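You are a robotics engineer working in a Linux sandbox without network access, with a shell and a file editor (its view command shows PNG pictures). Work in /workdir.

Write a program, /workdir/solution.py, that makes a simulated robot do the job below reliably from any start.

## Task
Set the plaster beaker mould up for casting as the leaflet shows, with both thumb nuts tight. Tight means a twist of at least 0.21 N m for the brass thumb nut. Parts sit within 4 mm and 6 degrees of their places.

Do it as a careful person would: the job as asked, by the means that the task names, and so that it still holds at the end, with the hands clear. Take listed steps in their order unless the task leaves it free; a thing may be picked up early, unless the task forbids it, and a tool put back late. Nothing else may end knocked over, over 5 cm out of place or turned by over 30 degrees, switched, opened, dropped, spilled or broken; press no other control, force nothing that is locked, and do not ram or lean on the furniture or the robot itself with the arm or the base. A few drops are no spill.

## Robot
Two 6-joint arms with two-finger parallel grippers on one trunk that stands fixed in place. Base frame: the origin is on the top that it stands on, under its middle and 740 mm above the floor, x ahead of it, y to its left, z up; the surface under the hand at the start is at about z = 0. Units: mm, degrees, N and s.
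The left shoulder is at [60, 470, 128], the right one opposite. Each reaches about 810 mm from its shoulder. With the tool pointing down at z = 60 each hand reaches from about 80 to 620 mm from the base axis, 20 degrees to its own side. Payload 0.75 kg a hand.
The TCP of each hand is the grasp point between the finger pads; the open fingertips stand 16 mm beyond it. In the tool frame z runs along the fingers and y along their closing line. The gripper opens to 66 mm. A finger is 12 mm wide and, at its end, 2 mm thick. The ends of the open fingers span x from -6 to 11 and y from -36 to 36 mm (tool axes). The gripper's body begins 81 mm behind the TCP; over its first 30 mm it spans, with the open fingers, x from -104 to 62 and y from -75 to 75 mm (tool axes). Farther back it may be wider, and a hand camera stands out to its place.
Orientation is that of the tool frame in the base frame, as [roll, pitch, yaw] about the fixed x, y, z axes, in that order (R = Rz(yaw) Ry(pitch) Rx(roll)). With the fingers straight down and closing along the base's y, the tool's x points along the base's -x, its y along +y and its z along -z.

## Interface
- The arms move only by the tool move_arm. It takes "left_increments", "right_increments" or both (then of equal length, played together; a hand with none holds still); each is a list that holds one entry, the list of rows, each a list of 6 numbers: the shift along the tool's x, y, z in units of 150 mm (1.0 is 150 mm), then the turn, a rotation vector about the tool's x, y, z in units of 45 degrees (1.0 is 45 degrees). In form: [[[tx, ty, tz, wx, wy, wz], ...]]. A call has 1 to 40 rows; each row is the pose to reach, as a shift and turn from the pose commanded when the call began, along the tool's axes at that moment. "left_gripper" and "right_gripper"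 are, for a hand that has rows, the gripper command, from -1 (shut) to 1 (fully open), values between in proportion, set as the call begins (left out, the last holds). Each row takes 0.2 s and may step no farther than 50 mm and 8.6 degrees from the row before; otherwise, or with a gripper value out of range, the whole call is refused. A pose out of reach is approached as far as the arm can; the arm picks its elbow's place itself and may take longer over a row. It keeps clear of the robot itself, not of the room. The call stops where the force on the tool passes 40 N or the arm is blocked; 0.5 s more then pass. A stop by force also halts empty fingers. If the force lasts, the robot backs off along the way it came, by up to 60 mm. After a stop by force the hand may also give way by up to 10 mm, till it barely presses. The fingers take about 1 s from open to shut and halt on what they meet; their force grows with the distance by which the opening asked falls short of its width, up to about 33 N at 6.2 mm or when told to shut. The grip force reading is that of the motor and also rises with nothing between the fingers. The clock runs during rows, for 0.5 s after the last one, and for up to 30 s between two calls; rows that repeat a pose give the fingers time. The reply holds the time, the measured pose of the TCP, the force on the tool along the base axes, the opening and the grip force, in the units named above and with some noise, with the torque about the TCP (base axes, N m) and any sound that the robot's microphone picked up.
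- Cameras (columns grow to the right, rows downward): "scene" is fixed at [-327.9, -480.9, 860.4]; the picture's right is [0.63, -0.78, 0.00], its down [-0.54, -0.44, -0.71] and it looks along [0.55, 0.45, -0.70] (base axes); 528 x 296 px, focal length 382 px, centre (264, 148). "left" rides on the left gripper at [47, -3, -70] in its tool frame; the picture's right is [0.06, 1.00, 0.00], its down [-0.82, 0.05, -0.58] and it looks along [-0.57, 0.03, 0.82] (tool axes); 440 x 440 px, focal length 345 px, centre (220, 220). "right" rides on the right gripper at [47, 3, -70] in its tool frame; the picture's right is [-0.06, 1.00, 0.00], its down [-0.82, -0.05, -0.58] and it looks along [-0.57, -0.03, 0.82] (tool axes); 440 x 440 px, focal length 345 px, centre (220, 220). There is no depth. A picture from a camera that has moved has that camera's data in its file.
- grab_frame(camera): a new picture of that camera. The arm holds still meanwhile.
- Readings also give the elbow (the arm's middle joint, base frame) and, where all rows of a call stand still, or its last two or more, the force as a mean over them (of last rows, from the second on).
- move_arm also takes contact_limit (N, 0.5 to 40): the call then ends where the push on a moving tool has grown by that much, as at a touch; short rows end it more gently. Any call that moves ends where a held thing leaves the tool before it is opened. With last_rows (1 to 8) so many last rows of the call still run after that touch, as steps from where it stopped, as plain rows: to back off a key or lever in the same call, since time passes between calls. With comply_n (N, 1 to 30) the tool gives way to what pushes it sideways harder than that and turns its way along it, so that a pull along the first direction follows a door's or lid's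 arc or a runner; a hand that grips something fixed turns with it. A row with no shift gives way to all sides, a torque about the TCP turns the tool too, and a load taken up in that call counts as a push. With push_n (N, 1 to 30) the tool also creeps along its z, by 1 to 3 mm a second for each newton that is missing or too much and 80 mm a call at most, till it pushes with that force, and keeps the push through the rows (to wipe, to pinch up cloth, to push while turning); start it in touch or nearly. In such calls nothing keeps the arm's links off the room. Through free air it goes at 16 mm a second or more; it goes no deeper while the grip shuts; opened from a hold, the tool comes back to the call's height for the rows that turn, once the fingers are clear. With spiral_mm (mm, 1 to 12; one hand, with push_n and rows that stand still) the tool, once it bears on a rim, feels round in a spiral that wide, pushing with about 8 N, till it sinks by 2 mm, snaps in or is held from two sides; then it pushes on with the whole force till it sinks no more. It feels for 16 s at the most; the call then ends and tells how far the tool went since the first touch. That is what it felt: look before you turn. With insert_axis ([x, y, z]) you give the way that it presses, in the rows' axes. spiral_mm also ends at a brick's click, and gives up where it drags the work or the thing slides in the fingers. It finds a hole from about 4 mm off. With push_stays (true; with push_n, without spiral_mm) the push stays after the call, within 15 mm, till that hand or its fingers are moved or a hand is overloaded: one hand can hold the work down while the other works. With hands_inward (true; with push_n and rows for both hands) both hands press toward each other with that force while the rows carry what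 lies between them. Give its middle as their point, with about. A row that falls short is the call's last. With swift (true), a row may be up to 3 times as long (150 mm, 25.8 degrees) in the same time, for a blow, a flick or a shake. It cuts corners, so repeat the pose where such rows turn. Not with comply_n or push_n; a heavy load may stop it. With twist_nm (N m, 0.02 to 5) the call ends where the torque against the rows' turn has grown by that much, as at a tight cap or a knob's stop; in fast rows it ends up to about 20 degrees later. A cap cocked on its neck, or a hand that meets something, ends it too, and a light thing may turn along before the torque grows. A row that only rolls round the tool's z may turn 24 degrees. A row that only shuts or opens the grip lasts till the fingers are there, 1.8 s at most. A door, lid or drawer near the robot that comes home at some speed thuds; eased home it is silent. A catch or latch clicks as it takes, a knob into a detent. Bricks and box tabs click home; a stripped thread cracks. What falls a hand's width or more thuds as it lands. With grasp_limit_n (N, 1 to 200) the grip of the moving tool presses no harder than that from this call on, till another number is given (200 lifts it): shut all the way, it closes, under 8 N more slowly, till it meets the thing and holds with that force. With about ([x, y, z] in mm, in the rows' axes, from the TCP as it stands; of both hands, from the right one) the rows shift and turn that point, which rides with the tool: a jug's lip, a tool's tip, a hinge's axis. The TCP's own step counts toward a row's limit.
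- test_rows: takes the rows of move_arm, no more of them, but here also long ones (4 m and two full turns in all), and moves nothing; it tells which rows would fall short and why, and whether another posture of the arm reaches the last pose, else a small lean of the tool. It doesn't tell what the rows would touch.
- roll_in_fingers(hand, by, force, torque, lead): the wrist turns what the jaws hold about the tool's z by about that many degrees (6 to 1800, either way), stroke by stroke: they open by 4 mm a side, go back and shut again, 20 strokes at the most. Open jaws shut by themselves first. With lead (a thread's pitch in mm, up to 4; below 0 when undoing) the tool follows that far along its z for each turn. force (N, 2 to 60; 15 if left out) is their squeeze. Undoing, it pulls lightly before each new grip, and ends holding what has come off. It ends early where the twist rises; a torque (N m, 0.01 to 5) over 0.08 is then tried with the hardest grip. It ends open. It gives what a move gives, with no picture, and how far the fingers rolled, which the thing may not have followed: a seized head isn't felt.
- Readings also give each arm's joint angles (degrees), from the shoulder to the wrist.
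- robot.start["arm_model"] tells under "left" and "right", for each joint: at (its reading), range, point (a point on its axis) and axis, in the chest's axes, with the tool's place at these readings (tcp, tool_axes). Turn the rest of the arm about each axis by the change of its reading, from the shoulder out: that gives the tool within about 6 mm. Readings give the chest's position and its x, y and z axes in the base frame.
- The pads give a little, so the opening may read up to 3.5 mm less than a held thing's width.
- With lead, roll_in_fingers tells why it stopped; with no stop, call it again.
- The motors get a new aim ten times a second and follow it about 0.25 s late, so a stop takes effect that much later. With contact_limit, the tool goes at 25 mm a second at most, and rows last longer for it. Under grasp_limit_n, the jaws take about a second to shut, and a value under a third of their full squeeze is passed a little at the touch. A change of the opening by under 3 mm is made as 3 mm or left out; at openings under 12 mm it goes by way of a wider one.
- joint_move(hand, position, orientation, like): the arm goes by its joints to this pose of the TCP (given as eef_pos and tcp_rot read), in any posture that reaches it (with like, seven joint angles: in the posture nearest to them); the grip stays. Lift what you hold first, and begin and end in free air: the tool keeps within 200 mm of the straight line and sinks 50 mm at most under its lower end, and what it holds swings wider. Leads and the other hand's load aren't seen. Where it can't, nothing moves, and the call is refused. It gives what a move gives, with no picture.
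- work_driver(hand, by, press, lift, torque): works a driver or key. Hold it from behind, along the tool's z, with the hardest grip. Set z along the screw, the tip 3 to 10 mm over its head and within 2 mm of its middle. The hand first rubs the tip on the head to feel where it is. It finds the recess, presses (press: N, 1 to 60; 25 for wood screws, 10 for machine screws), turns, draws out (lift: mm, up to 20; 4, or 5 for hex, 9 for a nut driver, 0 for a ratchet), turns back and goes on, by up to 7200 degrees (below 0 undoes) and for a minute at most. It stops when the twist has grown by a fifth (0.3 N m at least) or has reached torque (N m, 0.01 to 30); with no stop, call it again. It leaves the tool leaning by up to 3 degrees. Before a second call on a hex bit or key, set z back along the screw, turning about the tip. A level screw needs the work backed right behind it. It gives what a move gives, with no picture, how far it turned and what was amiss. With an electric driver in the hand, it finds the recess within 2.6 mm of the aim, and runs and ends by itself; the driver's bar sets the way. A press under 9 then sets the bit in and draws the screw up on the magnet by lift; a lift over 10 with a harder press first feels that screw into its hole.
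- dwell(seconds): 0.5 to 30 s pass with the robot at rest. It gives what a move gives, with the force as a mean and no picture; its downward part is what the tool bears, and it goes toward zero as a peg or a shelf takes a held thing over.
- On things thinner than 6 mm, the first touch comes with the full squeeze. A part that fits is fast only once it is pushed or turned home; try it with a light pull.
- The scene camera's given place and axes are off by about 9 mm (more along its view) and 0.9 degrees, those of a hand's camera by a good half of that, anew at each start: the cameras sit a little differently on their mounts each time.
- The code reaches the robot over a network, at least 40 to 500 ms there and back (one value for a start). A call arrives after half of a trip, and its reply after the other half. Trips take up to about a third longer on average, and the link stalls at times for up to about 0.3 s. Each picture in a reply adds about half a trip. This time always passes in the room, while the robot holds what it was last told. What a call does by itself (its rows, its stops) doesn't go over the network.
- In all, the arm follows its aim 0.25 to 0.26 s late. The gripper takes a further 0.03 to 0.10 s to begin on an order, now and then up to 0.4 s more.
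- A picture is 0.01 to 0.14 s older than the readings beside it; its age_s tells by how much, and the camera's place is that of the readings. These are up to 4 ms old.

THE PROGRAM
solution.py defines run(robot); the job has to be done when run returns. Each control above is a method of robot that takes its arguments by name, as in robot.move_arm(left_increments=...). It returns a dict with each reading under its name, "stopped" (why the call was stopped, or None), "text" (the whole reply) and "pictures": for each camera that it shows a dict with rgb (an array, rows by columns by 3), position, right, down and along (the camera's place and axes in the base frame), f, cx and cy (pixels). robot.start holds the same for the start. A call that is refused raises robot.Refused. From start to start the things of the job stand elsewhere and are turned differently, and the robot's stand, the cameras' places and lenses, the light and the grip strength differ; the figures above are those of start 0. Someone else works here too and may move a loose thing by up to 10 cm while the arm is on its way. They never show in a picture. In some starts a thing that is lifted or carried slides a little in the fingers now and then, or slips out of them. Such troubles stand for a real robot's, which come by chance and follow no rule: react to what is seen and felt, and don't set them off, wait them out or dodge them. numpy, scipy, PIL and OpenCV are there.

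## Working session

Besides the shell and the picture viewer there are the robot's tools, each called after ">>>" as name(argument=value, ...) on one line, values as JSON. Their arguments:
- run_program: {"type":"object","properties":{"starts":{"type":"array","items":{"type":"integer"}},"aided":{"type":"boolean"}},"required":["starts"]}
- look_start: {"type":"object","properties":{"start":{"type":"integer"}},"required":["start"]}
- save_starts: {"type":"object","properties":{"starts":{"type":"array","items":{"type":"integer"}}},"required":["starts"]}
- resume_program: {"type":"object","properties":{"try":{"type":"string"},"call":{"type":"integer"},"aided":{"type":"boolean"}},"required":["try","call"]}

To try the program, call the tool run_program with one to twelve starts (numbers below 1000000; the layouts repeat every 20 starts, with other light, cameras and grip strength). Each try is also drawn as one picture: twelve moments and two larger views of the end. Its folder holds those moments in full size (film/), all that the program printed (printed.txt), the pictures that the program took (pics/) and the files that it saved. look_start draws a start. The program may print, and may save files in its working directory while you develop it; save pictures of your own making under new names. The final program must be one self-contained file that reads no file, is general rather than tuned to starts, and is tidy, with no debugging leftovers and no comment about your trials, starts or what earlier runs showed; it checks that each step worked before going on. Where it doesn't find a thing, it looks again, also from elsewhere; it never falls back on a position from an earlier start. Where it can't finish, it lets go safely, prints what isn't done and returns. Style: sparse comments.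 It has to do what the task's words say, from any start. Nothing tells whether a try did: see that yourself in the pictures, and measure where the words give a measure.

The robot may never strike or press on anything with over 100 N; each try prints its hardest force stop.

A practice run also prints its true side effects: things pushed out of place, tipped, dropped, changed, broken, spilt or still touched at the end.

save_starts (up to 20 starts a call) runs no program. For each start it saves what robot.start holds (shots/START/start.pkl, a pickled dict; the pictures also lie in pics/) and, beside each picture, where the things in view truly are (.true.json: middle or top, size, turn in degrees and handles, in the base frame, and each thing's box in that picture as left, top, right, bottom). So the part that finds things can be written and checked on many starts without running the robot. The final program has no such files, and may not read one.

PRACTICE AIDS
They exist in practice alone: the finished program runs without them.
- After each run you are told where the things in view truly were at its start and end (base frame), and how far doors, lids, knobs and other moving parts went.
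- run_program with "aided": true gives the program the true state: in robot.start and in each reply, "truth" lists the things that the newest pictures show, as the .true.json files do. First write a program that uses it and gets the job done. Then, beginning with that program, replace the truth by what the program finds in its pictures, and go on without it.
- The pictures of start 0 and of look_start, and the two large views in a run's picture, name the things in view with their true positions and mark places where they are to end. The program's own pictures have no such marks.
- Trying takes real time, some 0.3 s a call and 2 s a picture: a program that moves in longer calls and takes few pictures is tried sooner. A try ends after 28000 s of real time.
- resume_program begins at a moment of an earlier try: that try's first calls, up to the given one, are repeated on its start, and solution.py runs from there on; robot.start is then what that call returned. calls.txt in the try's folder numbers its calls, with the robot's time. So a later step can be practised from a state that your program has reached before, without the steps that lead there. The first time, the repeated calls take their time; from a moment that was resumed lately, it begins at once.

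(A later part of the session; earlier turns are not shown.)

```bash
cd /workdir; cat src/i_job.py
```

```text
# ---------------------------------------------------------------- the job

# Each step's part, its seat on the base, and the earlier steps whose parts it has to line up with.
STEPS = {
    "foot block": ("foot block", pose((0, 0, 22)), []),
    "rear half": ("half", pose((0, 0, 42)), ["foot block"]),
    "front half": ("half", pose((0, 0, 42), (0, 0, 180)), ["rear half"]),
    "hoop": ("hoop", pose((0, 0, 90)), ["rear half", "front half"]),
    "collar": ("collar", pose((0, 0, 108)), ["rear half", "front half"]),
    "bar": ("bar", pose((0, 0, 141.5)), []),
    "first nut": ("nut", pose((STUD_X, 0, 161)), []),
    "second nut": ("nut", pose((-STUD_X, 0, 161)), []),
    "funnel": ("funnel", pose((0, 0, 133.5)), ["bar"]),
}
PITCH, THREAD, TIGHT, WRIST_FRICTION = 1.25, 7.5, 0.21, 0.06
SEATED, FLUSH, MOST_TRIES = 3.3, 1.1, 24


class Job(Scout):
    def __init__(self, hands):
        super().__init__(hands)
        self.parts = {step: Part(name) for step, (name, _, _) in STEPS.items()}
        self.done, self.tries, self.presses = set(), Counter(), 0

    def pending(self):
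        return [step for step in STEPS if step not in self.done]

    def goal(self, step):
        _, seat, guides = STEPS[step]
        offsets = [between(self.base.pose, self.parts[guide].pose @ inv(STEPS[guide][1])) for guide in guides]
        return self.base.pose @ nudge(np.mean(offsets or [np.zeros(6)], 0) * (1, 1, 0, 0, 0, 1)) @ seat

    def offset(self, step):
        """How far the worst point of a step's part is beside and above its seat."""
        part, goal = self.parts[step], self.goal(step)
        off = apply(part.nearest_twin(goal), part.shape.outer) - apply(goal, part.shape.outer)
        return norm(off[:, :2], axis=1).max(), off[:, 2].max()

    def take(self, hand, part, pinch, grip):
        views = []
        for height in (56, 0):
            self.go(hand, hand.leaning(raised(backed(part.pose @ grip, APPROACH), height)), opening=pinch.opening)
            views.append(hand.look())
            fit = self.track(part, views[-1], [(3, 4), (9, 6, 0.1)])
            if fit.quality < 0.45:
                raise Trouble(f"the {part.name} isn't where it was")
            part.put(fit.pose)
        both = self.refit(part, views, 2, 3)
        part.put(self.levelled(both if both.quality > fit.quality - 0.15 else fit, self.besides(part)))
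        hand.slide(backed(part.pose @ grip, APPROACH - 8))
        hand.slide(part.pose @ grip, 8)
        part.pinch = pinch
        hand.grip(0, grasp_limit_n=part.kind.squeeze)
        if not max(2, pinch.width - 6) < hand.width < min(pinch.width + 9, pinch.opening - 4):
            hand.grip(pinch.opening)
            raise Trouble(f"the grip missed the {part.name}")
        hand.held = part
        part.put(part.pose, hand.tool)
        part.local[1, 3] -= (part.local @ grip)[1, 3]
        hand.slide(raised(hand.tool(), 26), 10)
        self.see_held(hand, hand.look())

    def see_held(self, hand, view):
        """Brings the held part's place in the grip up to date. It may have slid or swung between the pads."""
        part, pad = hand.held, pose((2.7, 0, 9))
        ways = between(part.local, pad @ nudge(np.diag([0.5, 0, 4, 0, 1.2, 0])) @ inv(pad) @ part.local)
        fit = self.track(part, view, [(0.5, 0.8), (0.5, 0.8, 0.025), (2, 3, 0.06), (5, 10, 0.1)], ways)
        _log("held %.2f" % fit.quality, fit.doubt[0, 0] ** .5, fit.x.round(1), fit=fit)
        if fit.quality < 0.35:
            raise Trouble(f"the {hand.held.name} doesn't show in the grip")
        hand.held.put(fit.pose, hand.tool)

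    def release(self, hand):
        part, hand.held = hand.held, None
        part.put(part.pose)
        hand.relax()
        hand.grip(part.pinch.opening)
        hand.slide(hand.tool(hand.leaning(backed(hand.tool(), APPROACH - 4))))

    def lay(self, hand, spot=None):
        """Lays the held part on a free spot."""
        part = hand.held
        grip, cost = inv(part.local), np.inf
        if spot is not None:
            costs = self.effort(hand, part, spot @ part.kind.twins @ grip, part.pinch.opening, floor=0, spare=0)
            cost, spot = costs.min(), spot @ part.kind.twins[costs.argmin()]
        if np.isinf(cost):
            cost, spot = self.laying(hand, part, self.places(part, [hand], 8), grip, part.pinch.opening)
        if np.isinf(cost):
            raise Trouble(f"there is no place to lay the {part.name}")
        self.go(hand, hand.leaning(raised(spot @ grip, 22)))
        self.set_down(hand, spot @ grip, 8)

    def set_down(self, hand, T, height):
        part = hand.held
        hand.slide(raised(T, height), 8)
        hand.lower(lambda height: raised(T, height), part.local[:3, 3], 0, np.inf, -16)
        self.release(hand)
        part.lost = tilt(part.pose) > 8 or abs(part.bottom - BOARD_TOP) > 5

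    def seat(self, hand, step):
        """Sets the held part on its seat. A half comes in from the side with its foot ahead, the hoop far wall first."""
        part, kind = hand.held, hand.held.kind
        costs = self.seating(hand, part, self.goal(step), inv(part.local), -1)[:, 0]
        if np.isinf(costs.min()):
            raise Trouble(f"the {part.name} can't be seated in this grip")
        rolls = hand.solve(self.goal(step) @ kind.twins @ inv(part.local))[:, 5]
        twin = kind.twins[np.argmin(costs + abs(rolls - hand.joints[5]) / 60)]
        slant, heights, asides, way, manner = pose(), [0], [0], np.zeros(3), {"entry": kind.entry}
        if part.shape is HALF:
            slant, heights, asides, way = spin(0, -1.2), (4, 13, 25, 40), (-1, 2.5, 2.5, 9), np.array([0, 1, 0])
            manner = {"entry": 3}
        elif part.shape is HOOP:
            way = -np.round((twin @ inv(part.local))[:3, 3] / (75, 60, np.inf))
            wall = pose(-way * HOOP.holes[0].hi)
            slant, heights, asides = wall @ pose(turn=5.5 * np.cross(UP, way)) @ inv(wall), (30, 32.5), (-0.3, 1.7)
            manner = {"entry": 27, "wiggles": [2, 3], "stride": 1.6, "push": 4}

        def tool(height):
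            lift = pose(way * np.interp(height, heights, asides) + height * UP)
            return self.goal(step) @ lift @ slant @ twin @ inv(part.local)

        self.go(hand, hand.leaning(tool(kind.entry + HOVER + (18 if part.shape is HALF else 12))))
        for _ in range(4):
            self.see_seating(hand, step)
            hand.slide(tool(kind.entry + HOVER), 8)
            hand.lower(tool, part.local[:3, 3], home=kind.drop + SEATED, until=kind.drop or -10, **manner)
            self.see_seating(hand, step)
            _log("low", np.round(self.offset(step), 1), between(self.goal(step), part.pose @ inv(twin)).round(1))
            if kind.drop or self.offset(step)[1] < 5.5:
                self.presses = 0
                return self.release(hand)
            hand.relax()
            hand.wiggle(1.5, -6)
            hand.slide(tool(kind.entry + HOVER + 6), 6)
        raise Trouble(f"the {part.name} doesn't go home")

    def see_seating(self, hand, step):
        view = hand.look()
        self.see_held(hand, view)
        self.calibration.see_base(view, self.besides(self.base))
        self.review(STEPS[step][2], [view])

    def press(self, hoop):
        """Presses the high side of a stuck hoop down with the shut fingertips."""
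        slope = hoop.pose[2, :2]
        side = 1 if slope[1] > 0 else -1
        place = np.array([40 * slope[0] / max(norm(slope), 0.04), 46.5 * side, 18])
        top, opposite = point(hoop.pose, place), point(hoop.pose, place * (-1, -1, 1))
        tip = np.array([2.7, 0, FINGER_TIP])
        T = pose(top + 20 * UP) @ spin(2, heading(hoop.pose) + np.array([90, 270])) @ DOWN @ pose(-tip)
        options = [(hand, q) for hand in self.hands for q in hand.leaning(T)]
        costs = [self.effort(hand, hoop, raised(hand.tool(q[None]), -20), 0, 0, spare=0)[0] for hand, q in options]
        if np.isinf(min(costs)):
            raise Trouble("no hand can press the hoop")
        hand, q = options[np.argmin(costs)]
        T = pose(top - point(hand.tool(q), tip)) @ hand.tool(q)
        self.go(hand, hand.leaning(raised(T, 25)), opening=0)
        hand.slide(raised(T, 7), 8)
        depth = max(opposite[2] - 10, self.goal("hoop")[2, 3] + 19) - top[2]
        home, push = (np.inf, 9) if self.offset("hoop")[1] < 25.5 else (-3, 3)
        hand.lower(lambda height: raised(T, height), tip, 2, home, depth, push=push)
        self.presses += 1
        hand.slide(raised(T, 15))
        return hand

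    def inspect(self, hand, step):
        """Looks at a part on the base, and from a second side if it isn't plainly home."""
        part, views = self.parts[step], []
        top = point(self.goal(step), part.shape.middle * (1, 1, 2))
        part.lost = True
        for _ in range(2):
            views += self.another_view(hand, part, top, max(170, part.shape.size), views)
            if not views:
                break
            self.calibration.loosen(0.4, 0.2)
            self.calibration.see_base(views[-1], self.besides(self.base) + [part])
            goal = self.goal(step)
            part.put(part.nearest_twin(goal))
            fit = self.refit(part, views, 2, 3, blend(part.pose, goal, [0.5, 1]))
            part.put(fit.pose, self.base.frame)
            part.lost = fit.quality < GOOD_FIT
            self.review(STEPS[step][2], views)
            _log("saw %.2f" % fit.quality, np.round(self.offset(step), 1), "bulge %.1f" % self.bulge() if step in ("front half", "hoop") else "")
            if self.seated(step):
                break

    def bulge(self):
        """How much wider or longer than a closed pair the halves stand at their top."""
        top = HALF.solids[1].hi
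        corners = np.vstack([apply(inv(self.goal("hoop")) @ self.parts[step].pose, top * [(-1, 1, 1), (1, 1, 1)])
                             for step in STEPS["hoop"][2]])
        return (np.ptp(corners, axis=0) - 2 * top)[:2].max()

    def seated(self, step):
        flush = step != "front half" or self.bulge() < FLUSH + 0.15 * self.tries[step]
        part, (beside, above) = self.parts[step], self.offset(step)
        return not part.lost and above < SEATED and beside < SEATED * (2 if part.shape is NUT else 1) and flush

    def settle(self, step):
        part = self.parts[step]
        part.put(upright(part.nearest_twin(self.goal(step)), part.shape.hi * UP), self.base.frame)

    def review(self, steps, views):
        """Brings the poses of these steps' seated parts up to date."""
        for step in steps:
            fit = self.refit(self.parts[step], views, 1.2, 0.8)
            _log("review", step, "%.2f" % fit.quality, fit.count, fit.x.round(1))
            if fit.count > 50 and fit.quality > GOOD_FIT:
                self.parts[step].put(fit.pose)
                self.settle(step)

    def tighten(self, step):
        """Turns a nut down in strokes, by small steps near the bar, till the wrist feels more than the twist asked for."""
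        nut = self.parts[step]
        hand, grip, sweep = self.plan_strokes(nut)
        pinch, twists = nut.kind.pinches[0], [0, 0]

        def tool(angle, height=0):
            return raised(nut.pose, height) @ spin(2, -angle) @ grip

        def turn(start, end):
            hand.follow(hand.solve(tool(np.linspace(start, end, int(abs(end - start) / 7.6) + 2)[1:])))
            return end

        def tight():
            second, first = sorted(twists)[-2:]
            return first > TIGHT + 0.13 or (first + second) / 2 > TIGHT + max(0.02, 0.12 - 0.006 * len(twists))

        self.go(hand, hand.leaning(tool(0, 30)), opening=pinch.opening)
        seen = self.refit(nut, [hand.look()], 1.5, 0.2)
        nut.put(pose(seen.pose[:3, 3]) @ spin(2, heading(nut.pose)), self.base.frame)
        hand.slide(tool(0, 18))
        hand.slide(tool(0), 6)
        for _ in range(int(1.5 * THREAD / PITCH * 360 / sweep) + 4):
            hand.grip(0, grasp_limit_n=nut.kind.squeeze)
            angle, strained = 0, 0
            while angle < sweep and strained < 5 and pinch.width - 3 < hand.width < pinch.width + 3 and not tight():
                stride = 4 if strained else 45 if self.offset(step)[1] + THREAD > 2.8 and len(twists) < 3 else 8
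                angle = turn(angle, min(sweep, angle + stride))
                twist = hand.torque[2] - WRIST_FRICTION
                strained = strained + 1 if twist > 0.1 or strained > 1 else 0
                twists += [twist] * (strained > 0)
            hand.relax()
            hand.grip(pinch.opening)
            nut.put(raised(nut.pose, -PITCH * angle / 360), self.base.frame)
            _log("stroke", hand.side, round(tilt(grip @ DOWN)), angle, nut.local[2, 3].round(1), (100 * np.array(twists[2:])).round().astype(int), loud=tight())
            if tight():
                return hand
            if angle < sweep and not strained or len(twists) > 30:
                break
            turn(angle, 0)
        raise Trouble("the nut doesn't come tight")

    def swap(self, step):
        """Lets a step use the other part of its kind, if neither is on the base yet."""
        for other in self.pending()[1:2]:
            if STEPS[other][0] == STEPS[step][0] and self.offset(step)[0] > 40:
                self.parts[step], self.parts[other] = self.parts[other], self.parts[step]

    def advance(self, step):
        """Does the next thing that a step needs."""
        part = self.parts[step]
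        beside, above = self.offset(step)
        if self.seated(step):
            self.settle(step)
            if part.shape is NUT:
                hand = self.tighten(step)
                self.calibration.loosen(2, 1.5)
                self.inspect(hand, step)
                if part.lost or self.offset(step)[1] > SEATED - THREAD:
                    raise Trouble("the nut isn't down on the bar")
            _log("DONE", step)
            self.done.add(step)
        elif part.shape is HOOP and beside < 7 and above < (25 + min(4, 1 + tilt(part.pose)) * (self.presses < 3)):
            self.inspect(self.press(part), step)
        else:
            try:
                hand, pinch, grip, spot = self.plan(part, self.goal(step))
            except Trouble:
                self.swap(step)
                raise
            _log("plan", hand.side, "lean %d" % tilt(part.pose @ grip @ DOWN), "" if spot is None else "relay %d" % tilt(spot))
            self.take(hand, part, pinch, grip)
            if spot is None:
                self.seat(hand, step)
                self.inspect(hand, step)
            else:
                self.lay(hand, spot)

    def let_go(self):
        """Lays down what a hand still holds: on a free spot, or else right below."""
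        for hand in self.hands:
            part = hand.held
            for spot_wanted in (True, False):
                height = part.bottom - BOARD_TOP if part else 0
                try:
                    if hand.held and hand.width > max(2, part.pinch.width / 3):
                        self.lay(hand) if spot_wanted else self.set_down(hand, raised(hand.tool(), -height), height)
                except Trouble:
                    continue
            if hand.held:
                part.put(raised(part.pose, -0.8 * height))
                hand.held, part.lost = None, True

    def take_stock(self):
        """Finds what is lost, and undoes the last steps if their parts have been knocked off their seats."""
        views = self.check_base()
        for step, part in self.parts.items():
            if part.lost and self.offset(step)[0] < 10:
                self.inspect(views[-1].arm, step)
        for part in [part for part in self.parts.values() if part.lost]:
            self.relocate(part)
            _log("found", part.middle.round().astype(int), round(tilt(part.pose)), loud=1)
        for step in reversed([step for step in STEPS if step in self.done]):
            part = self.parts[step]
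            if part.shape is not NUT and self.refit(part, views, 1, 0.7).quality < GOOD_FIT:
                self.inspect(views[-1].arm, step)
            self.review([step], views)
            if not self.seated(step):
                _log("UNDO", step, loud=1)
                self.done.discard(step)
                if part.lost:
                    self.relocate(part)
            elif step != "front half":
                break

    def work(self):
        views = self.survey()
        self.find_parts(views, list(self.parts.values()))
        self.find_label(views)
        while self.pending():
            step = self.pending()[0]
            self.tries[step] += 1
            self.spare = max(0, 3 - self.tries[step] // 4)
            if self.tries[step] > MOST_TRIES:
                raise Trouble(f"the {step} can't be brought home")
            try:
                if any(part.lost for part in self.parts.values()):
                    self.take_stock()
                step = self.pending()[0]
                self.advance(step)
            except (Trouble, LinAlgError):
                _log(*_why(), loud=1)
                self.let_go()
                self.parts[step].lost = True
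                self.tries[step] += 1


def run(robot):
    hands = [Hand(robot, side) for side in ("left", "right")]
    hands[0].other, hands[1].other = hands[::-1]
    job = Job(hands)
    for action in (job.work, job.let_go, *(partial(job.park, hand) for hand in hands)):
        try:
            action()
        except (Trouble, LinAlgError) as trouble:
            print(f"Stopped: {trouble}.")
    print(f"Not done: {', '.join(job.pending())}." if job.pending() else "The mould is set up.")
```

```bash
cd /workdir; cat src/h_eyes.py src/c_vision.py
```

```text
# ---------------------------------------------------------------- looking

REST = (0, 200, 300, -18)
SURVEY = [(35, 200, 300, -18), (70, 200, 300, -18), (70, 380, 290, -10), (48, 380, 290, -10), (25, 350, 290, -14)]
GOOD_FIT = 0.52


def upright(T, about):
    """The pose T, turned about that point of it till its z is up."""
    centre, axis = pose(point(T, about)), unit(np.cross(T[:3, 2], UP))
    return centre @ pose(turn=axis * tilt(T)) @ inv(centre) @ T


def leaflets(views):
    return [Thing(LEAFLET, where) for _, where in candidates(LEAFLET, views, spin(1, 27), range(-20, 21, 2), 1)]


class Scout(Room):
    """Moves the cameras about and keeps the room's picture up to date."""

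    def __init__(self, hands):
        super().__init__(hands)
        self.calibration = Calibration(hands)
        self.base = Thing(BASE, self.calibration.base(), self.calibration.base)

    def go(self, hand, q, **options):
        self.park(hand.other)
        self.travel(hand, q, **options)

    def park(self, hand):
        if abs(hand.joints - hand.posture(*REST)).max() > 10:
            self.travel(hand, hand.posture(*REST))

    def travel(self, hand, q, opening=None):
        """Goes by a free way. The fingers take the opening once they are up."""
        up, across, down = self.route(hand, q)
        if len(up) and opening is not None and abs(opening - hand.width) > 3:
            hand.swing(up)
            up = []
        if not hand.aim_known:
            hand.swing(up, across, opening=opening)
            hand.take_aim()
            up, across = [], across[-1:]
        hand.swing(up, across, down, opening=opening)

    def view_of(self, hand, target, distances, worth):
        """Looks at the target from the free place that is worth most, by its camera pose and joints."""
        lean, sway, roll, distance = np.array(list(product(range(-20, 50, 5), range(-30, 31, 10),
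                                                           range(-135, 136, 45), distances))).T
        T = hand.bearing(target) @ spin(1, -lean) @ spin(0, sway) @ DOWN @ spin(2, roll)
        cameras = T @ hand.mount()
        T[:, :3, 3] = target - cameras[:, :3, 3] - distance[:, None] * (cameras[:, :3, :3] @ (0, -0.12, 0.99))
        q = hand.solve(T)
        q = q[hand.reaches(q, 3)]
        for k in np.argsort(-worth(hand.camera(q), q))[:300]:
            if self.arm_gap(hand, q[k]) > 35:
                self.go(hand, q[k], opening=WIDEST)
                return [hand.look()]
        return []

    def another_view(self, hand, thing, target, distance, views):
        """Looks at a thing's place from near by, where nothing is in the way, and unlike the views so far."""
        spots = target + 0.2 * thing.shape.size * spin(2, np.arange(0, 360, 90))[:, :3, 0]

        def worth(cameras, q):
            eyes = cameras[:, :3, 3]
            value = -norm((q - hand.joints) * (1, 1, 1, 1, 1, 0.3), axis=1) - 150 * step(unit(eyes - target)[:, 2], 0.7, 0)
            for view in views:
                value -= 150 * step(unit(eyes - target) @ unit(view.camera[:3, 3] - target), 0.6, 1)
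            for other, spot in product(self.besides(thing), spots):
                back = inv(other.pose)
                value -= 25 * other.shape.hides(apply(back, eyes), point(back, spot))
            return value

        return self.view_of(hand, target, distance * np.array([1, 1.15, 1.3]), worth)

    def views_round(self, thing, target, distance, count):
        views = []
        for hand in sorted(count * self.hands, key=lambda hand: norm(hand.shoulder - target)):
            views += self.another_view(hand, thing, target, distance, views) if len(views) < count else []
        return views

    def bench_views(self, thing):
        return [view for side, (x, y) in product(SIDES, [(200, 330), (430, 330), (430, 90), (200, 90)])
                for view in self.views_round(thing, np.array([x, y * side, 30.0]), 300, 1)]

    def overview(self, shift=0):
        views = []
        for hand in self.hands:
            self.park(hand.other)
            self.park(hand)
            for bearing, *place in SURVEY:
                hand.swing([hand.posture(bearing + shift, *place)])
                views.append(hand.look())
            hand.swing([hand.posture(*REST)])
        return views

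    def survey(self):
        for hand in self.hands:
            rest = hand.posture(*REST)
            hand.swing([np.r_[hand.joints[0], rest[1:5], hand.joints[5]]], [rest])
            hand.take_aim()
        views = []
        for shift in (0, 8, -8):
            views += self.overview(shift)
            try:
                for hand in self.hands:
                    self.calibration.see_fingers([view for view in views if view.arm is hand])
                self.find_base(views)
                return views
            except Trouble as trouble:
                failure = trouble
        raise failure

    def find_base(self, views):
        found = candidates(PLATE, views, pose(BOARD_TOP * UP), range(0, 180, 4), 1)
        if not found:
            raise Trouble("the base is not in sight")
        self.calibration.x[-3:] = *found[0][1][:2, 3], heading(found[0][1])
        self.things = [self.base] + leaflets(views)
        close = []
        for hand, (roll, lean) in product(self.hands, [(-135, 25), (-45, 10), (45, 10), (135, 25)]):
            for view in self.view_of(hand, point(self.base.pose, 48 * UP), (300, 330, 360), lambda _, q: -abs(
                    q[:, 5] - roll) - abs(180 - q[:, [1, 2, 4]].sum(1) - lean) - 0.4 * abs(q[:, 3])):
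                close.append((view, self.calibration.see_base(view)))
        for view in [view for view, fit in close if not fit] + views:
            self.calibration.see_base(view)
        if {view.arm for view, fit in close if fit} != set(self.hands):
            raise Trouble("the base doesn't show clearly")
        views += [view for view, _ in close]
        self.things = [self.base] + leaflets(views)
        self.level += list(apply(self.base.pose, 0.6 * PLATE.inner)[:, :2])

    def find_label(self, views):
        """Turns the base's frame so that the label is on its -y side."""
        faces = np.array([[(x, 69.8 * side, z) for x in range(-40, 41, 5) for z in (8, 12)] for side in SIDES])

        def size(cameras, side):
            eye = point(inv(self.base.pose) @ cameras, (0, 0, 0)) - (0, 70 * side, 10)
            return 7000 * side * eye[..., 1] / norm(eye, axis=-1) ** 2

        for attempt in range(5):
            vote = 0
            for view, (side, face) in product(views, zip(SIDES, faces)):
                camera, spots = view.camera, apply(self.base.pose, face)
                at = view.index(view.pixels(apply(inv(camera), spots)))
                shown = view.free[at]
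                for thing in self.besides(self.base):
                    shown &= ~thing.shape.hides(apply(inv(thing.pose), spots), point(inv(thing.pose), camera[:3, 3]), -3)
                vote += side * max(0, size(camera, side) - 5) * (shown * (2 * view.colours["blue"][at] - 1)).mean()
            if abs(vote) > 1.5:
                self.calibration.x[-1] += 180 * (vote < 0)
                return
            side = SIDES[(self.base.pose[0, 1] < 0) ^ (attempt // 2 % 2)]
            target = point(self.base.pose, (0, 70 * side, 10))
            hand = sorted(self.hands, key=lambda h: -size(pose(h.shoulder), side))[attempt % 2]
            views += self.view_of(hand, target, (220, 270, 320), lambda cameras, _: size(cameras, side))
        raise Trouble("the base's label doesn't show")

    def levelled(self, fit, others):
        """The fitted pose, or the level one next to it if that suits as well."""
        if tilt(fit.pose) > 25:
            return fit.pose
        level = Fit(fit.shape, [view for view, _, _ in fit.views], upright(fit.pose, fit.shape.hi * UP),
                    [3, 3, 3, 0.2, 0.2, fit.doubt[5, 5] ** 0.5], others).adjust()
        return level.pose if level.quality > fit.quality - 0.04 else fit.pose

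    def find_parts(self, views, parts):
        order = [FOOT, HALF, COLLAR, BAR, HOOP, FUNNEL, NUT]
        self.things += parts
        for part in sorted(parts, key=lambda part: order.index(part.shape)):
            for fit in search(part.shape, views, self.besides(), part.kind.turns)[:1]:
                if fit.quality > GOOD_FIT:
                    part.found(self.levelled(fit, self.besides()))
            for fit in search(RING, views, self.besides(), [0])[:1] if part.shape is FUNNEL else []:
                if fit.quality > GOOD_FIT and len(fit.views) > 1:
                    self.things.append(Thing(RING, self.levelled(fit, self.besides())))
        self.level += [thing.middle[:2] for thing in self.besides() if tilt(thing.pose) < 2 and thing.pose[2, 3] > 8]

    def relocate(self, part):
        """Finds a lost part, looking where it was and then all over the bench."""
        def hunt(views):
            return search(part.shape, views, self.besides(), part.kind.turns, True) if views else []

        views, tried = self.views_round(part, part.middle, 270, 2) if part.middle[2] > -100 else [], []
        for attempt in range(5):
            views += self.bench_views(part) if attempt == 1 else []
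            places = [point(fit.pose, part.shape.middle) for fit in hunt(views) if fit.quality > 0.35]
            for place in [place for place in places if all(norm(place - other) > 40 for other in tried)][:1]:
                close = self.views_round(part, place, 130 + 0.55 * part.shape.size, 3)
                fits = [fit for fit in hunt(close) if fit.quality > GOOD_FIT and len(fit.views) > 1]
                if fits:
                    fit = max(fits, key=lambda fit: fit.evidence)
                    _log("hunt %.2f/%d" % (fit.quality, len(fit.views)), fit=fit)
                    return part.found(self.levelled(fit, self.besides()))
                views, tried = views + close, tried + [place]
        raise Trouble(f"the {part.name} is not in sight")

    def check_base(self):
        """Looks at the base, and for it if it has gone from its place. Returns the views."""
        for _ in range(3):
            self.calibration.loosen(1, 0.5)
            views = self.views_round(self.base, point(self.base.pose, 80 * UP), 270, 2)
            if any([self.calibration.see_base(view, self.besides(self.base)) for view in views]):
                return views
            for _, T in candidates(PLATE, self.overview(), pose(BOARD_TOP * UP), range(0, 180, 4), 1):
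                self.calibration.x[-3:] += *(T - self.base.pose)[:2, 3], (heading(inv(self.base.pose) @ T) + 90) % 180 - 90
                self.calibration.loosen(15, 6)
        raise Trouble("the base is not in sight")

    def refit(self, part, views, shift, turn, guesses=(), ways=()):
        """The part's best fit near its known pose or near one of the guesses. Ways are further likely nudges."""
        doubt = np.diag([shift] * 3 + [turn, turn, turn if len(part.kind.turns) > 1 else 0.01]) ** 2
        doubt, fits = doubt + sum(np.outer(way, way) for way in ways), []
        for guess, seed in product([part.pose, *guesses], range(3)):
            fit = Fit(part.shape, views, guess, doubt, self.besides(part))
            fits.append(fit.explore(seed=seed).adjust() if seed else fit.adjust((8, 5, 3, 2)))
        return max(fits, key=lambda fit: fit.quality - 0.005 * fit.x @ inv(doubt) @ fit.x)

    def track(self, part, view, spans, ways=()):
        """The part's fit within the first span of shift and turn, or within a wider one if that gains enough."""
        fit = self.refit(part, [view], *spans[0])
        for shift, turn, gain in spans[1:]:
            if fit.quality < 1 - 2.5 * gain:
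                wider = self.refit(part, [view], shift, turn, ways=ways)
                fit = wider if wider.quality > fit.quality + gain else fit
        return fit


# ---------------------------------------------------------------- pictures

DIRECTIONS, PIXEL_DOUBT = 8, 1.5
GROUND = np.array([130.0, 116.0, 94.0], np.float32)
FINGER_TIP, WIDEST = 16.0, 66.0
# Outline of the finger on the +y side with the grip shut, in the tool frame.
FINGER_LINES = [((-2.3, 0.2, 16), (-16.7, 4.2, -24)), ((-2.3, 0.2, 16), (7.8, 0.2, 16)), ((7.8, 2, 16), (13, 13.2, -10))]


class Fingers:
    """The fingers' outline as the hand's own camera sees it."""

    colour = None

    def __init__(self, width):
        one = np.vstack([line(a, b, 1.0) for a, b in FINGER_LINES]) + (0, width / 2, 0, 0, 0, 0)
        self.lines = np.vstack([one, one * (1, -1, 1, 1, -1, 1)])

    def edges(self, eye):
        return self.lines


def step(value, start, end):
    return np.clip((value - start) / (end - start), 0, 1)


class View:
    def __init__(self, arm, picture):
        self.arm, self.width = arm, arm.width
        self.joints = arm.inverse(camera_pose(picture) @ inv(arm.given_mount))
        self.rgb = np.asarray(picture["rgb"], np.float32)
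        self.focal, self.centre = picture["f"], np.array([picture["cx"], picture["cy"]]) - 0.5
        self.last = np.array(self.rgb.shape[1::-1]) - 1

    @property
    def camera(self):
        return self.arm.camera(self.joints)

    def pixels(self, p):
        return p[..., :2] / np.maximum(p[..., 2:], 1) * self.focal + self.centre

    def index(self, pixels):
        u = np.clip(pixels + 0.5, 0, self.last).astype(np.intp)
        return u[..., 1], u[..., 0]

    @cached_property
    def frame(self):
        return np.pad(np.ones(self.last[::-1] - 5, bool), 3)

    @cached_property
    def free(self):
        """Pixels that the fingers don't cover."""
        covered = np.zeros(self.frame.shape, np.uint8)
        finger = np.vstack([np.reshape(FINGER_LINES, (-1, 3)), [(-22, 4, -42), (-22, 24, -42), (25, 21, -40)]])
        carriage = np.array(list(product((-22, 24), (10, 45), [-42])))
        for side, corners in product(SIDES, (finger, carriage)):
            p = apply(inv(self.arm.mount()), (corners + (0, self.width / 2, 0)) * (1, side, 1))
            cv2.fillConvexPoly(covered, cv2.convexHull(self.pixels(p).round().astype(np.int32)), 1)
        return self.frame & (cv2.dilate(covered, np.ones((11, 11))) == 0)

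    @cached_property
    def chamfer(self):
        """For each direction, the distance to the nearest edge that runs that way."""
        level = cv2.GaussianBlur(np.log(self.rgb + 20), (0, 0), 0.9)
        gx, gy = cv2.Sobel(level, -1, 1, 0) / 8, cv2.Sobel(level, -1, 0, 1) / 8
        best = (gx * gx + gy * gy).argmax(2)[..., None]
        gx, gy = np.take_along_axis(gx, best, 2)[..., 0], np.take_along_axis(gy, best, 2)[..., 0]
        edge = (cv2.Canny(np.int16(gx * 2000), np.int16(gy * 2000), 50, 110, L2gradient=True) > 0) & self.free
        way = np.arctan2(gx, -gy) / np.pi * DIRECTIONS
        maps = []
        for k in range(DIRECTIONS):
            alike = abs((way - k + DIRECTIONS / 2) % DIRECTIONS - DIRECTIONS / 2) < 1
            maps.append(cv2.distanceTransform(np.uint8(~(edge & alike)), cv2.DIST_L2, 3))
        return np.uint8(np.minimum(maps, 60) * 4)

    @cached_property
    def colours(self):
        """For each material, how much each pixel looks like it."""
        r, g, b = np.moveaxis(np.log(cv2.GaussianBlur(self.rgb, (0, 0), 1) * self.arm.balance + 6), 2, 0)
        red, blue, light = r - g, b - g, g - np.log(GROUND[1])
        return {
            "blue": step(blue - red, 0.15, 0.35) * step(blue, 0.03, 0.15),
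            "white": step(abs(red + 0.04), 0.12, 0.08) * step(abs(blue + 0.08), 0.2, 0.12) * step(light, -1.2, 0.45),
            "pink": step(abs(red - 0.15), 0.11, 0.07) * step(red + 0.55 * blue, -0.01, 0.02) * step(light, -0.6, 0.45),
            "wood": step(abs(red - 0.26), 0.115, 0.08) * step(abs(blue + 0.52), 0.28, 0.2),
            "brass": step(abs(red - 0.2), 0.35, 0.22) * step(blue - 0.5 * light, -0.62, -0.82),
            "red": step(red, 0.4, 0.6) * step(red + blue, 0.3, 0.48),
            "green": step(red, -0.2, -0.4) * step(blue, -0.1, -0.25),
        }

    def likeness(self, shape, T):
        if shape.colour is None:
            return 0.0
        at = self.index(self.pixels(apply(T, shape.inner)))
        return np.where(self.free[at], self.colours[shape.colour][at], 0.6).mean(-1)

    def visible(self, shape, T, screens=(), most=260):
        """Edge samples of a shape at pose T that show; screens may hide them. All poses are in the camera's frame."""
        edges = shape.edges(inv(T)[:3, 3])
        p = apply(T, edges[:, :3])
        shown = (self.frame if isinstance(shape, Fingers) else self.free)[self.index(self.pixels(p))] & (p[:, 2] > 20)
        for other, where in screens:
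            back = inv(where)
            shown[shown] = ~other.hides(apply(back, p[shown]), back[:3, 3], -0.7)
        edges = edges[shown]
        return edges[np.linspace(0, len(edges) - 1, min(most, len(edges))).astype(int)]

    def closeness(self, edges, T, blur):
        """How near the picture's edges lie to the samples (0 to 1), for many poses T."""
        R = np.swapaxes(T[:, :3, :3], 1, 2).astype(np.float32)
        p, d = np.float32(edges[:, :3]) @ R + np.float32(T[:, None, :3, 3]), np.float32(edges[:, 3:]) @ R
        way = np.arctan2(d[..., 1] * p[..., 2] - p[..., 1] * d[..., 2], d[..., 0] * p[..., 2] - p[..., 0] * d[..., 2])
        at = self.index(self.pixels(p))
        gap = self.chamfer[(np.rint(way * (DIRECTIONS / np.pi)).astype(np.intp) % DIRECTIONS, *at)]
        worth = 1 / (1 + (np.arange(256, dtype=np.float32) / 4 / blur) ** 2)
        return np.where(self.free[at], worth[gap], 0.3).mean(1)

    def match(self, edges, T, reach):
        """For each sample, the picture's edge across it: place, normal and weight."""
        u = self.pixels(apply(T, edges[:, :3]))
        along = unit(self.pixels(apply(T, edges[:, :3] + 0.5 * edges[:, 3:])) - u)
        across = along[:, ::-1] * (-1, 1)
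        s = np.arange(-reach - 1, reach + 1.1, 0.5)
        grid = u[:, None, None] + s[:, None, None] * across[:, None, None] \
            + np.arange(-2, 3)[:, None] * along[:, None, None]
        grid = np.float32(grid).reshape(len(u), -1, 2)
        strip = cv2.remap(self.rgb, grid, None, cv2.INTER_CUBIC, borderMode=cv2.BORDER_REPLICATE)
        strip = strip.reshape(len(u), len(s), 5, 3).mean(2)
        slope = norm(strip[:, 2:] - strip[:, :-2], axis=2) / (strip.mean((1, 2))[:, None] + 30)
        a, b, c, s = slope[:, :-2], slope[:, 1:-1], slope[:, 2:], s[2:-2]
        merit = ((b >= c) & (b > a)) * 0.6 * np.tanh(b / 0.6) * np.exp(-1.2 * (s / reach) ** 2)
        at = np.arange(len(u)), merit.argmax(1)
        found = s[at[1]] + 0.5 * np.clip(0.5 * (a - c)[at] / ((a - 2 * b + c)[at] - 1e-9), -0.5, 0.5)
        return u + found[:, None] * across, across, step(merit[at], 0.025, 0.1)


class Sighting:
    """A shape's edges matched in one view."""

    def __init__(self, view, shape, T, reach, screens=()):
        self.view, self.reach = view, reach
        edges = view.visible(shape, T, screens)
        self.points, self.count = edges[:, :3], len(edges)
        self.place, self.across, self.weight = \
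            view.match(edges, T, reach) if len(edges) else (np.zeros((0, 2)), np.zeros((0, 2)), np.zeros(0))

    def misses(self, T):
        p = apply(T, self.points)
        scale = np.maximum(1, 170 / np.maximum(p[:, 2], 20))
        return ((self.view.pixels(p) - self.place) * self.across).sum(1), p, scale

    def support(self, T):
        miss, _, scale = self.misses(T)
        return float((self.weight * (abs(miss) < scale)).sum())

    def equations(self, T):
        """Normal equations for a nudge of T."""
        miss, p, scale = self.misses(T)
        slope = np.c_[self.across, -(self.across * p[:, :2]).sum(1) / p[:, 2]] * (self.view.focal / p[:, 2:])
        slope = slope @ T[:3, :3]
        J = np.hstack([slope, np.radians(np.cross(self.points, slope))])
        w = self.weight / (1 + (miss / np.maximum(0.45 * self.reach, 0.8 * scale)) ** 2) ** 2 / scale ** 2
        return J.T @ (J * w[:, None]), J.T @ (w * miss)


class Fit:
    """The pose, near a guess with the given covariance, at which a shape's edges lie best on those in the views.

    Screens are things that may hide it.
    """

    def __init__(self, shape, views, guess, doubt, screens=()):
        self.shape, self.guess, self.x = shape, guess, np.zeros(6)
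        self.doubt = np.diag(np.square(doubt, dtype=float)) if np.ndim(doubt) == 1 else doubt
        self.views = [(view, back, [(s.shape, back @ s.pose) for s in screens])
                      for view, back in ((view, inv(view.camera)) for view in views)]

    @property
    def pose(self):
        return self.guess @ nudge(self.x)

    @property
    def quality(self):
        alike = np.mean([view.likeness(self.shape, back @ self.pose) for view, back, _ in self.views])
        return self.support * min(1, 0.4 + 1.5 * alike)

    @property
    def evidence(self):
        """Grows with the length of the edges that the fit accounts for."""
        return (self.quality - 0.35) * sum(map(len, self.samples(2000)))

    def samples(self, most):
        return [view.visible(self.shape, back @ self.pose, screens, most) for view, back, screens in self.views]

    def explore(self, rounds=7, tries=240, seed=0):
        random = np.random.default_rng(seed)
        cover, stiffness = self.doubt, inv(self.doubt)
        for k, blur in enumerate(np.geomspace(7, 1.5, rounds)):
            if k % 4 == 0:
                samples = self.samples(110)
            x = np.vstack([self.x, random.multivariate_normal(self.x, cover, tries, method="cholesky")])
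            poses, merit = self.guess @ nudge(x), -0.004 * (x @ stiffness * x).sum(1)
            for (view, back, _), edges in zip(self.views, samples):
                if len(edges):
                    merit += (view.closeness(edges, back @ poses, blur) + 0.5 * view.likeness(self.shape, back @ poses)) \
                        * len(edges) / sum(map(len, samples))
            elite = x[np.argsort(-merit)[:tries // 12]]
            self.x, self.merit, cover = elite[0], merit.max(), 0.8 * np.cov(elite.T) + 0.08 * cover
        return self

    def adjust(self, reaches=(4, 3, 2, 2)):
        stiffness = PIXEL_DOUBT ** 2 * inv(self.doubt)
        for reach in reaches:
            seen = [(Sighting(view, self.shape, back @ self.pose, reach, screens), back)
                    for view, back, screens in self.views]
            for _ in range(3):
                H, g = map(sum, zip(*[sighting.equations(back @ self.pose) for sighting, back in seen]))
                self.x = self.x - np.linalg.solve(H + stiffness, g + stiffness @ self.x)
        self.certainty = H / PIXEL_DOUBT ** 2
        self.count = sum(sighting.count for sighting, _ in seen)
        self.support = sum(sighting.support(back @ self.pose) for sighting, back in seen) / (self.count + 5)
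        return self
```

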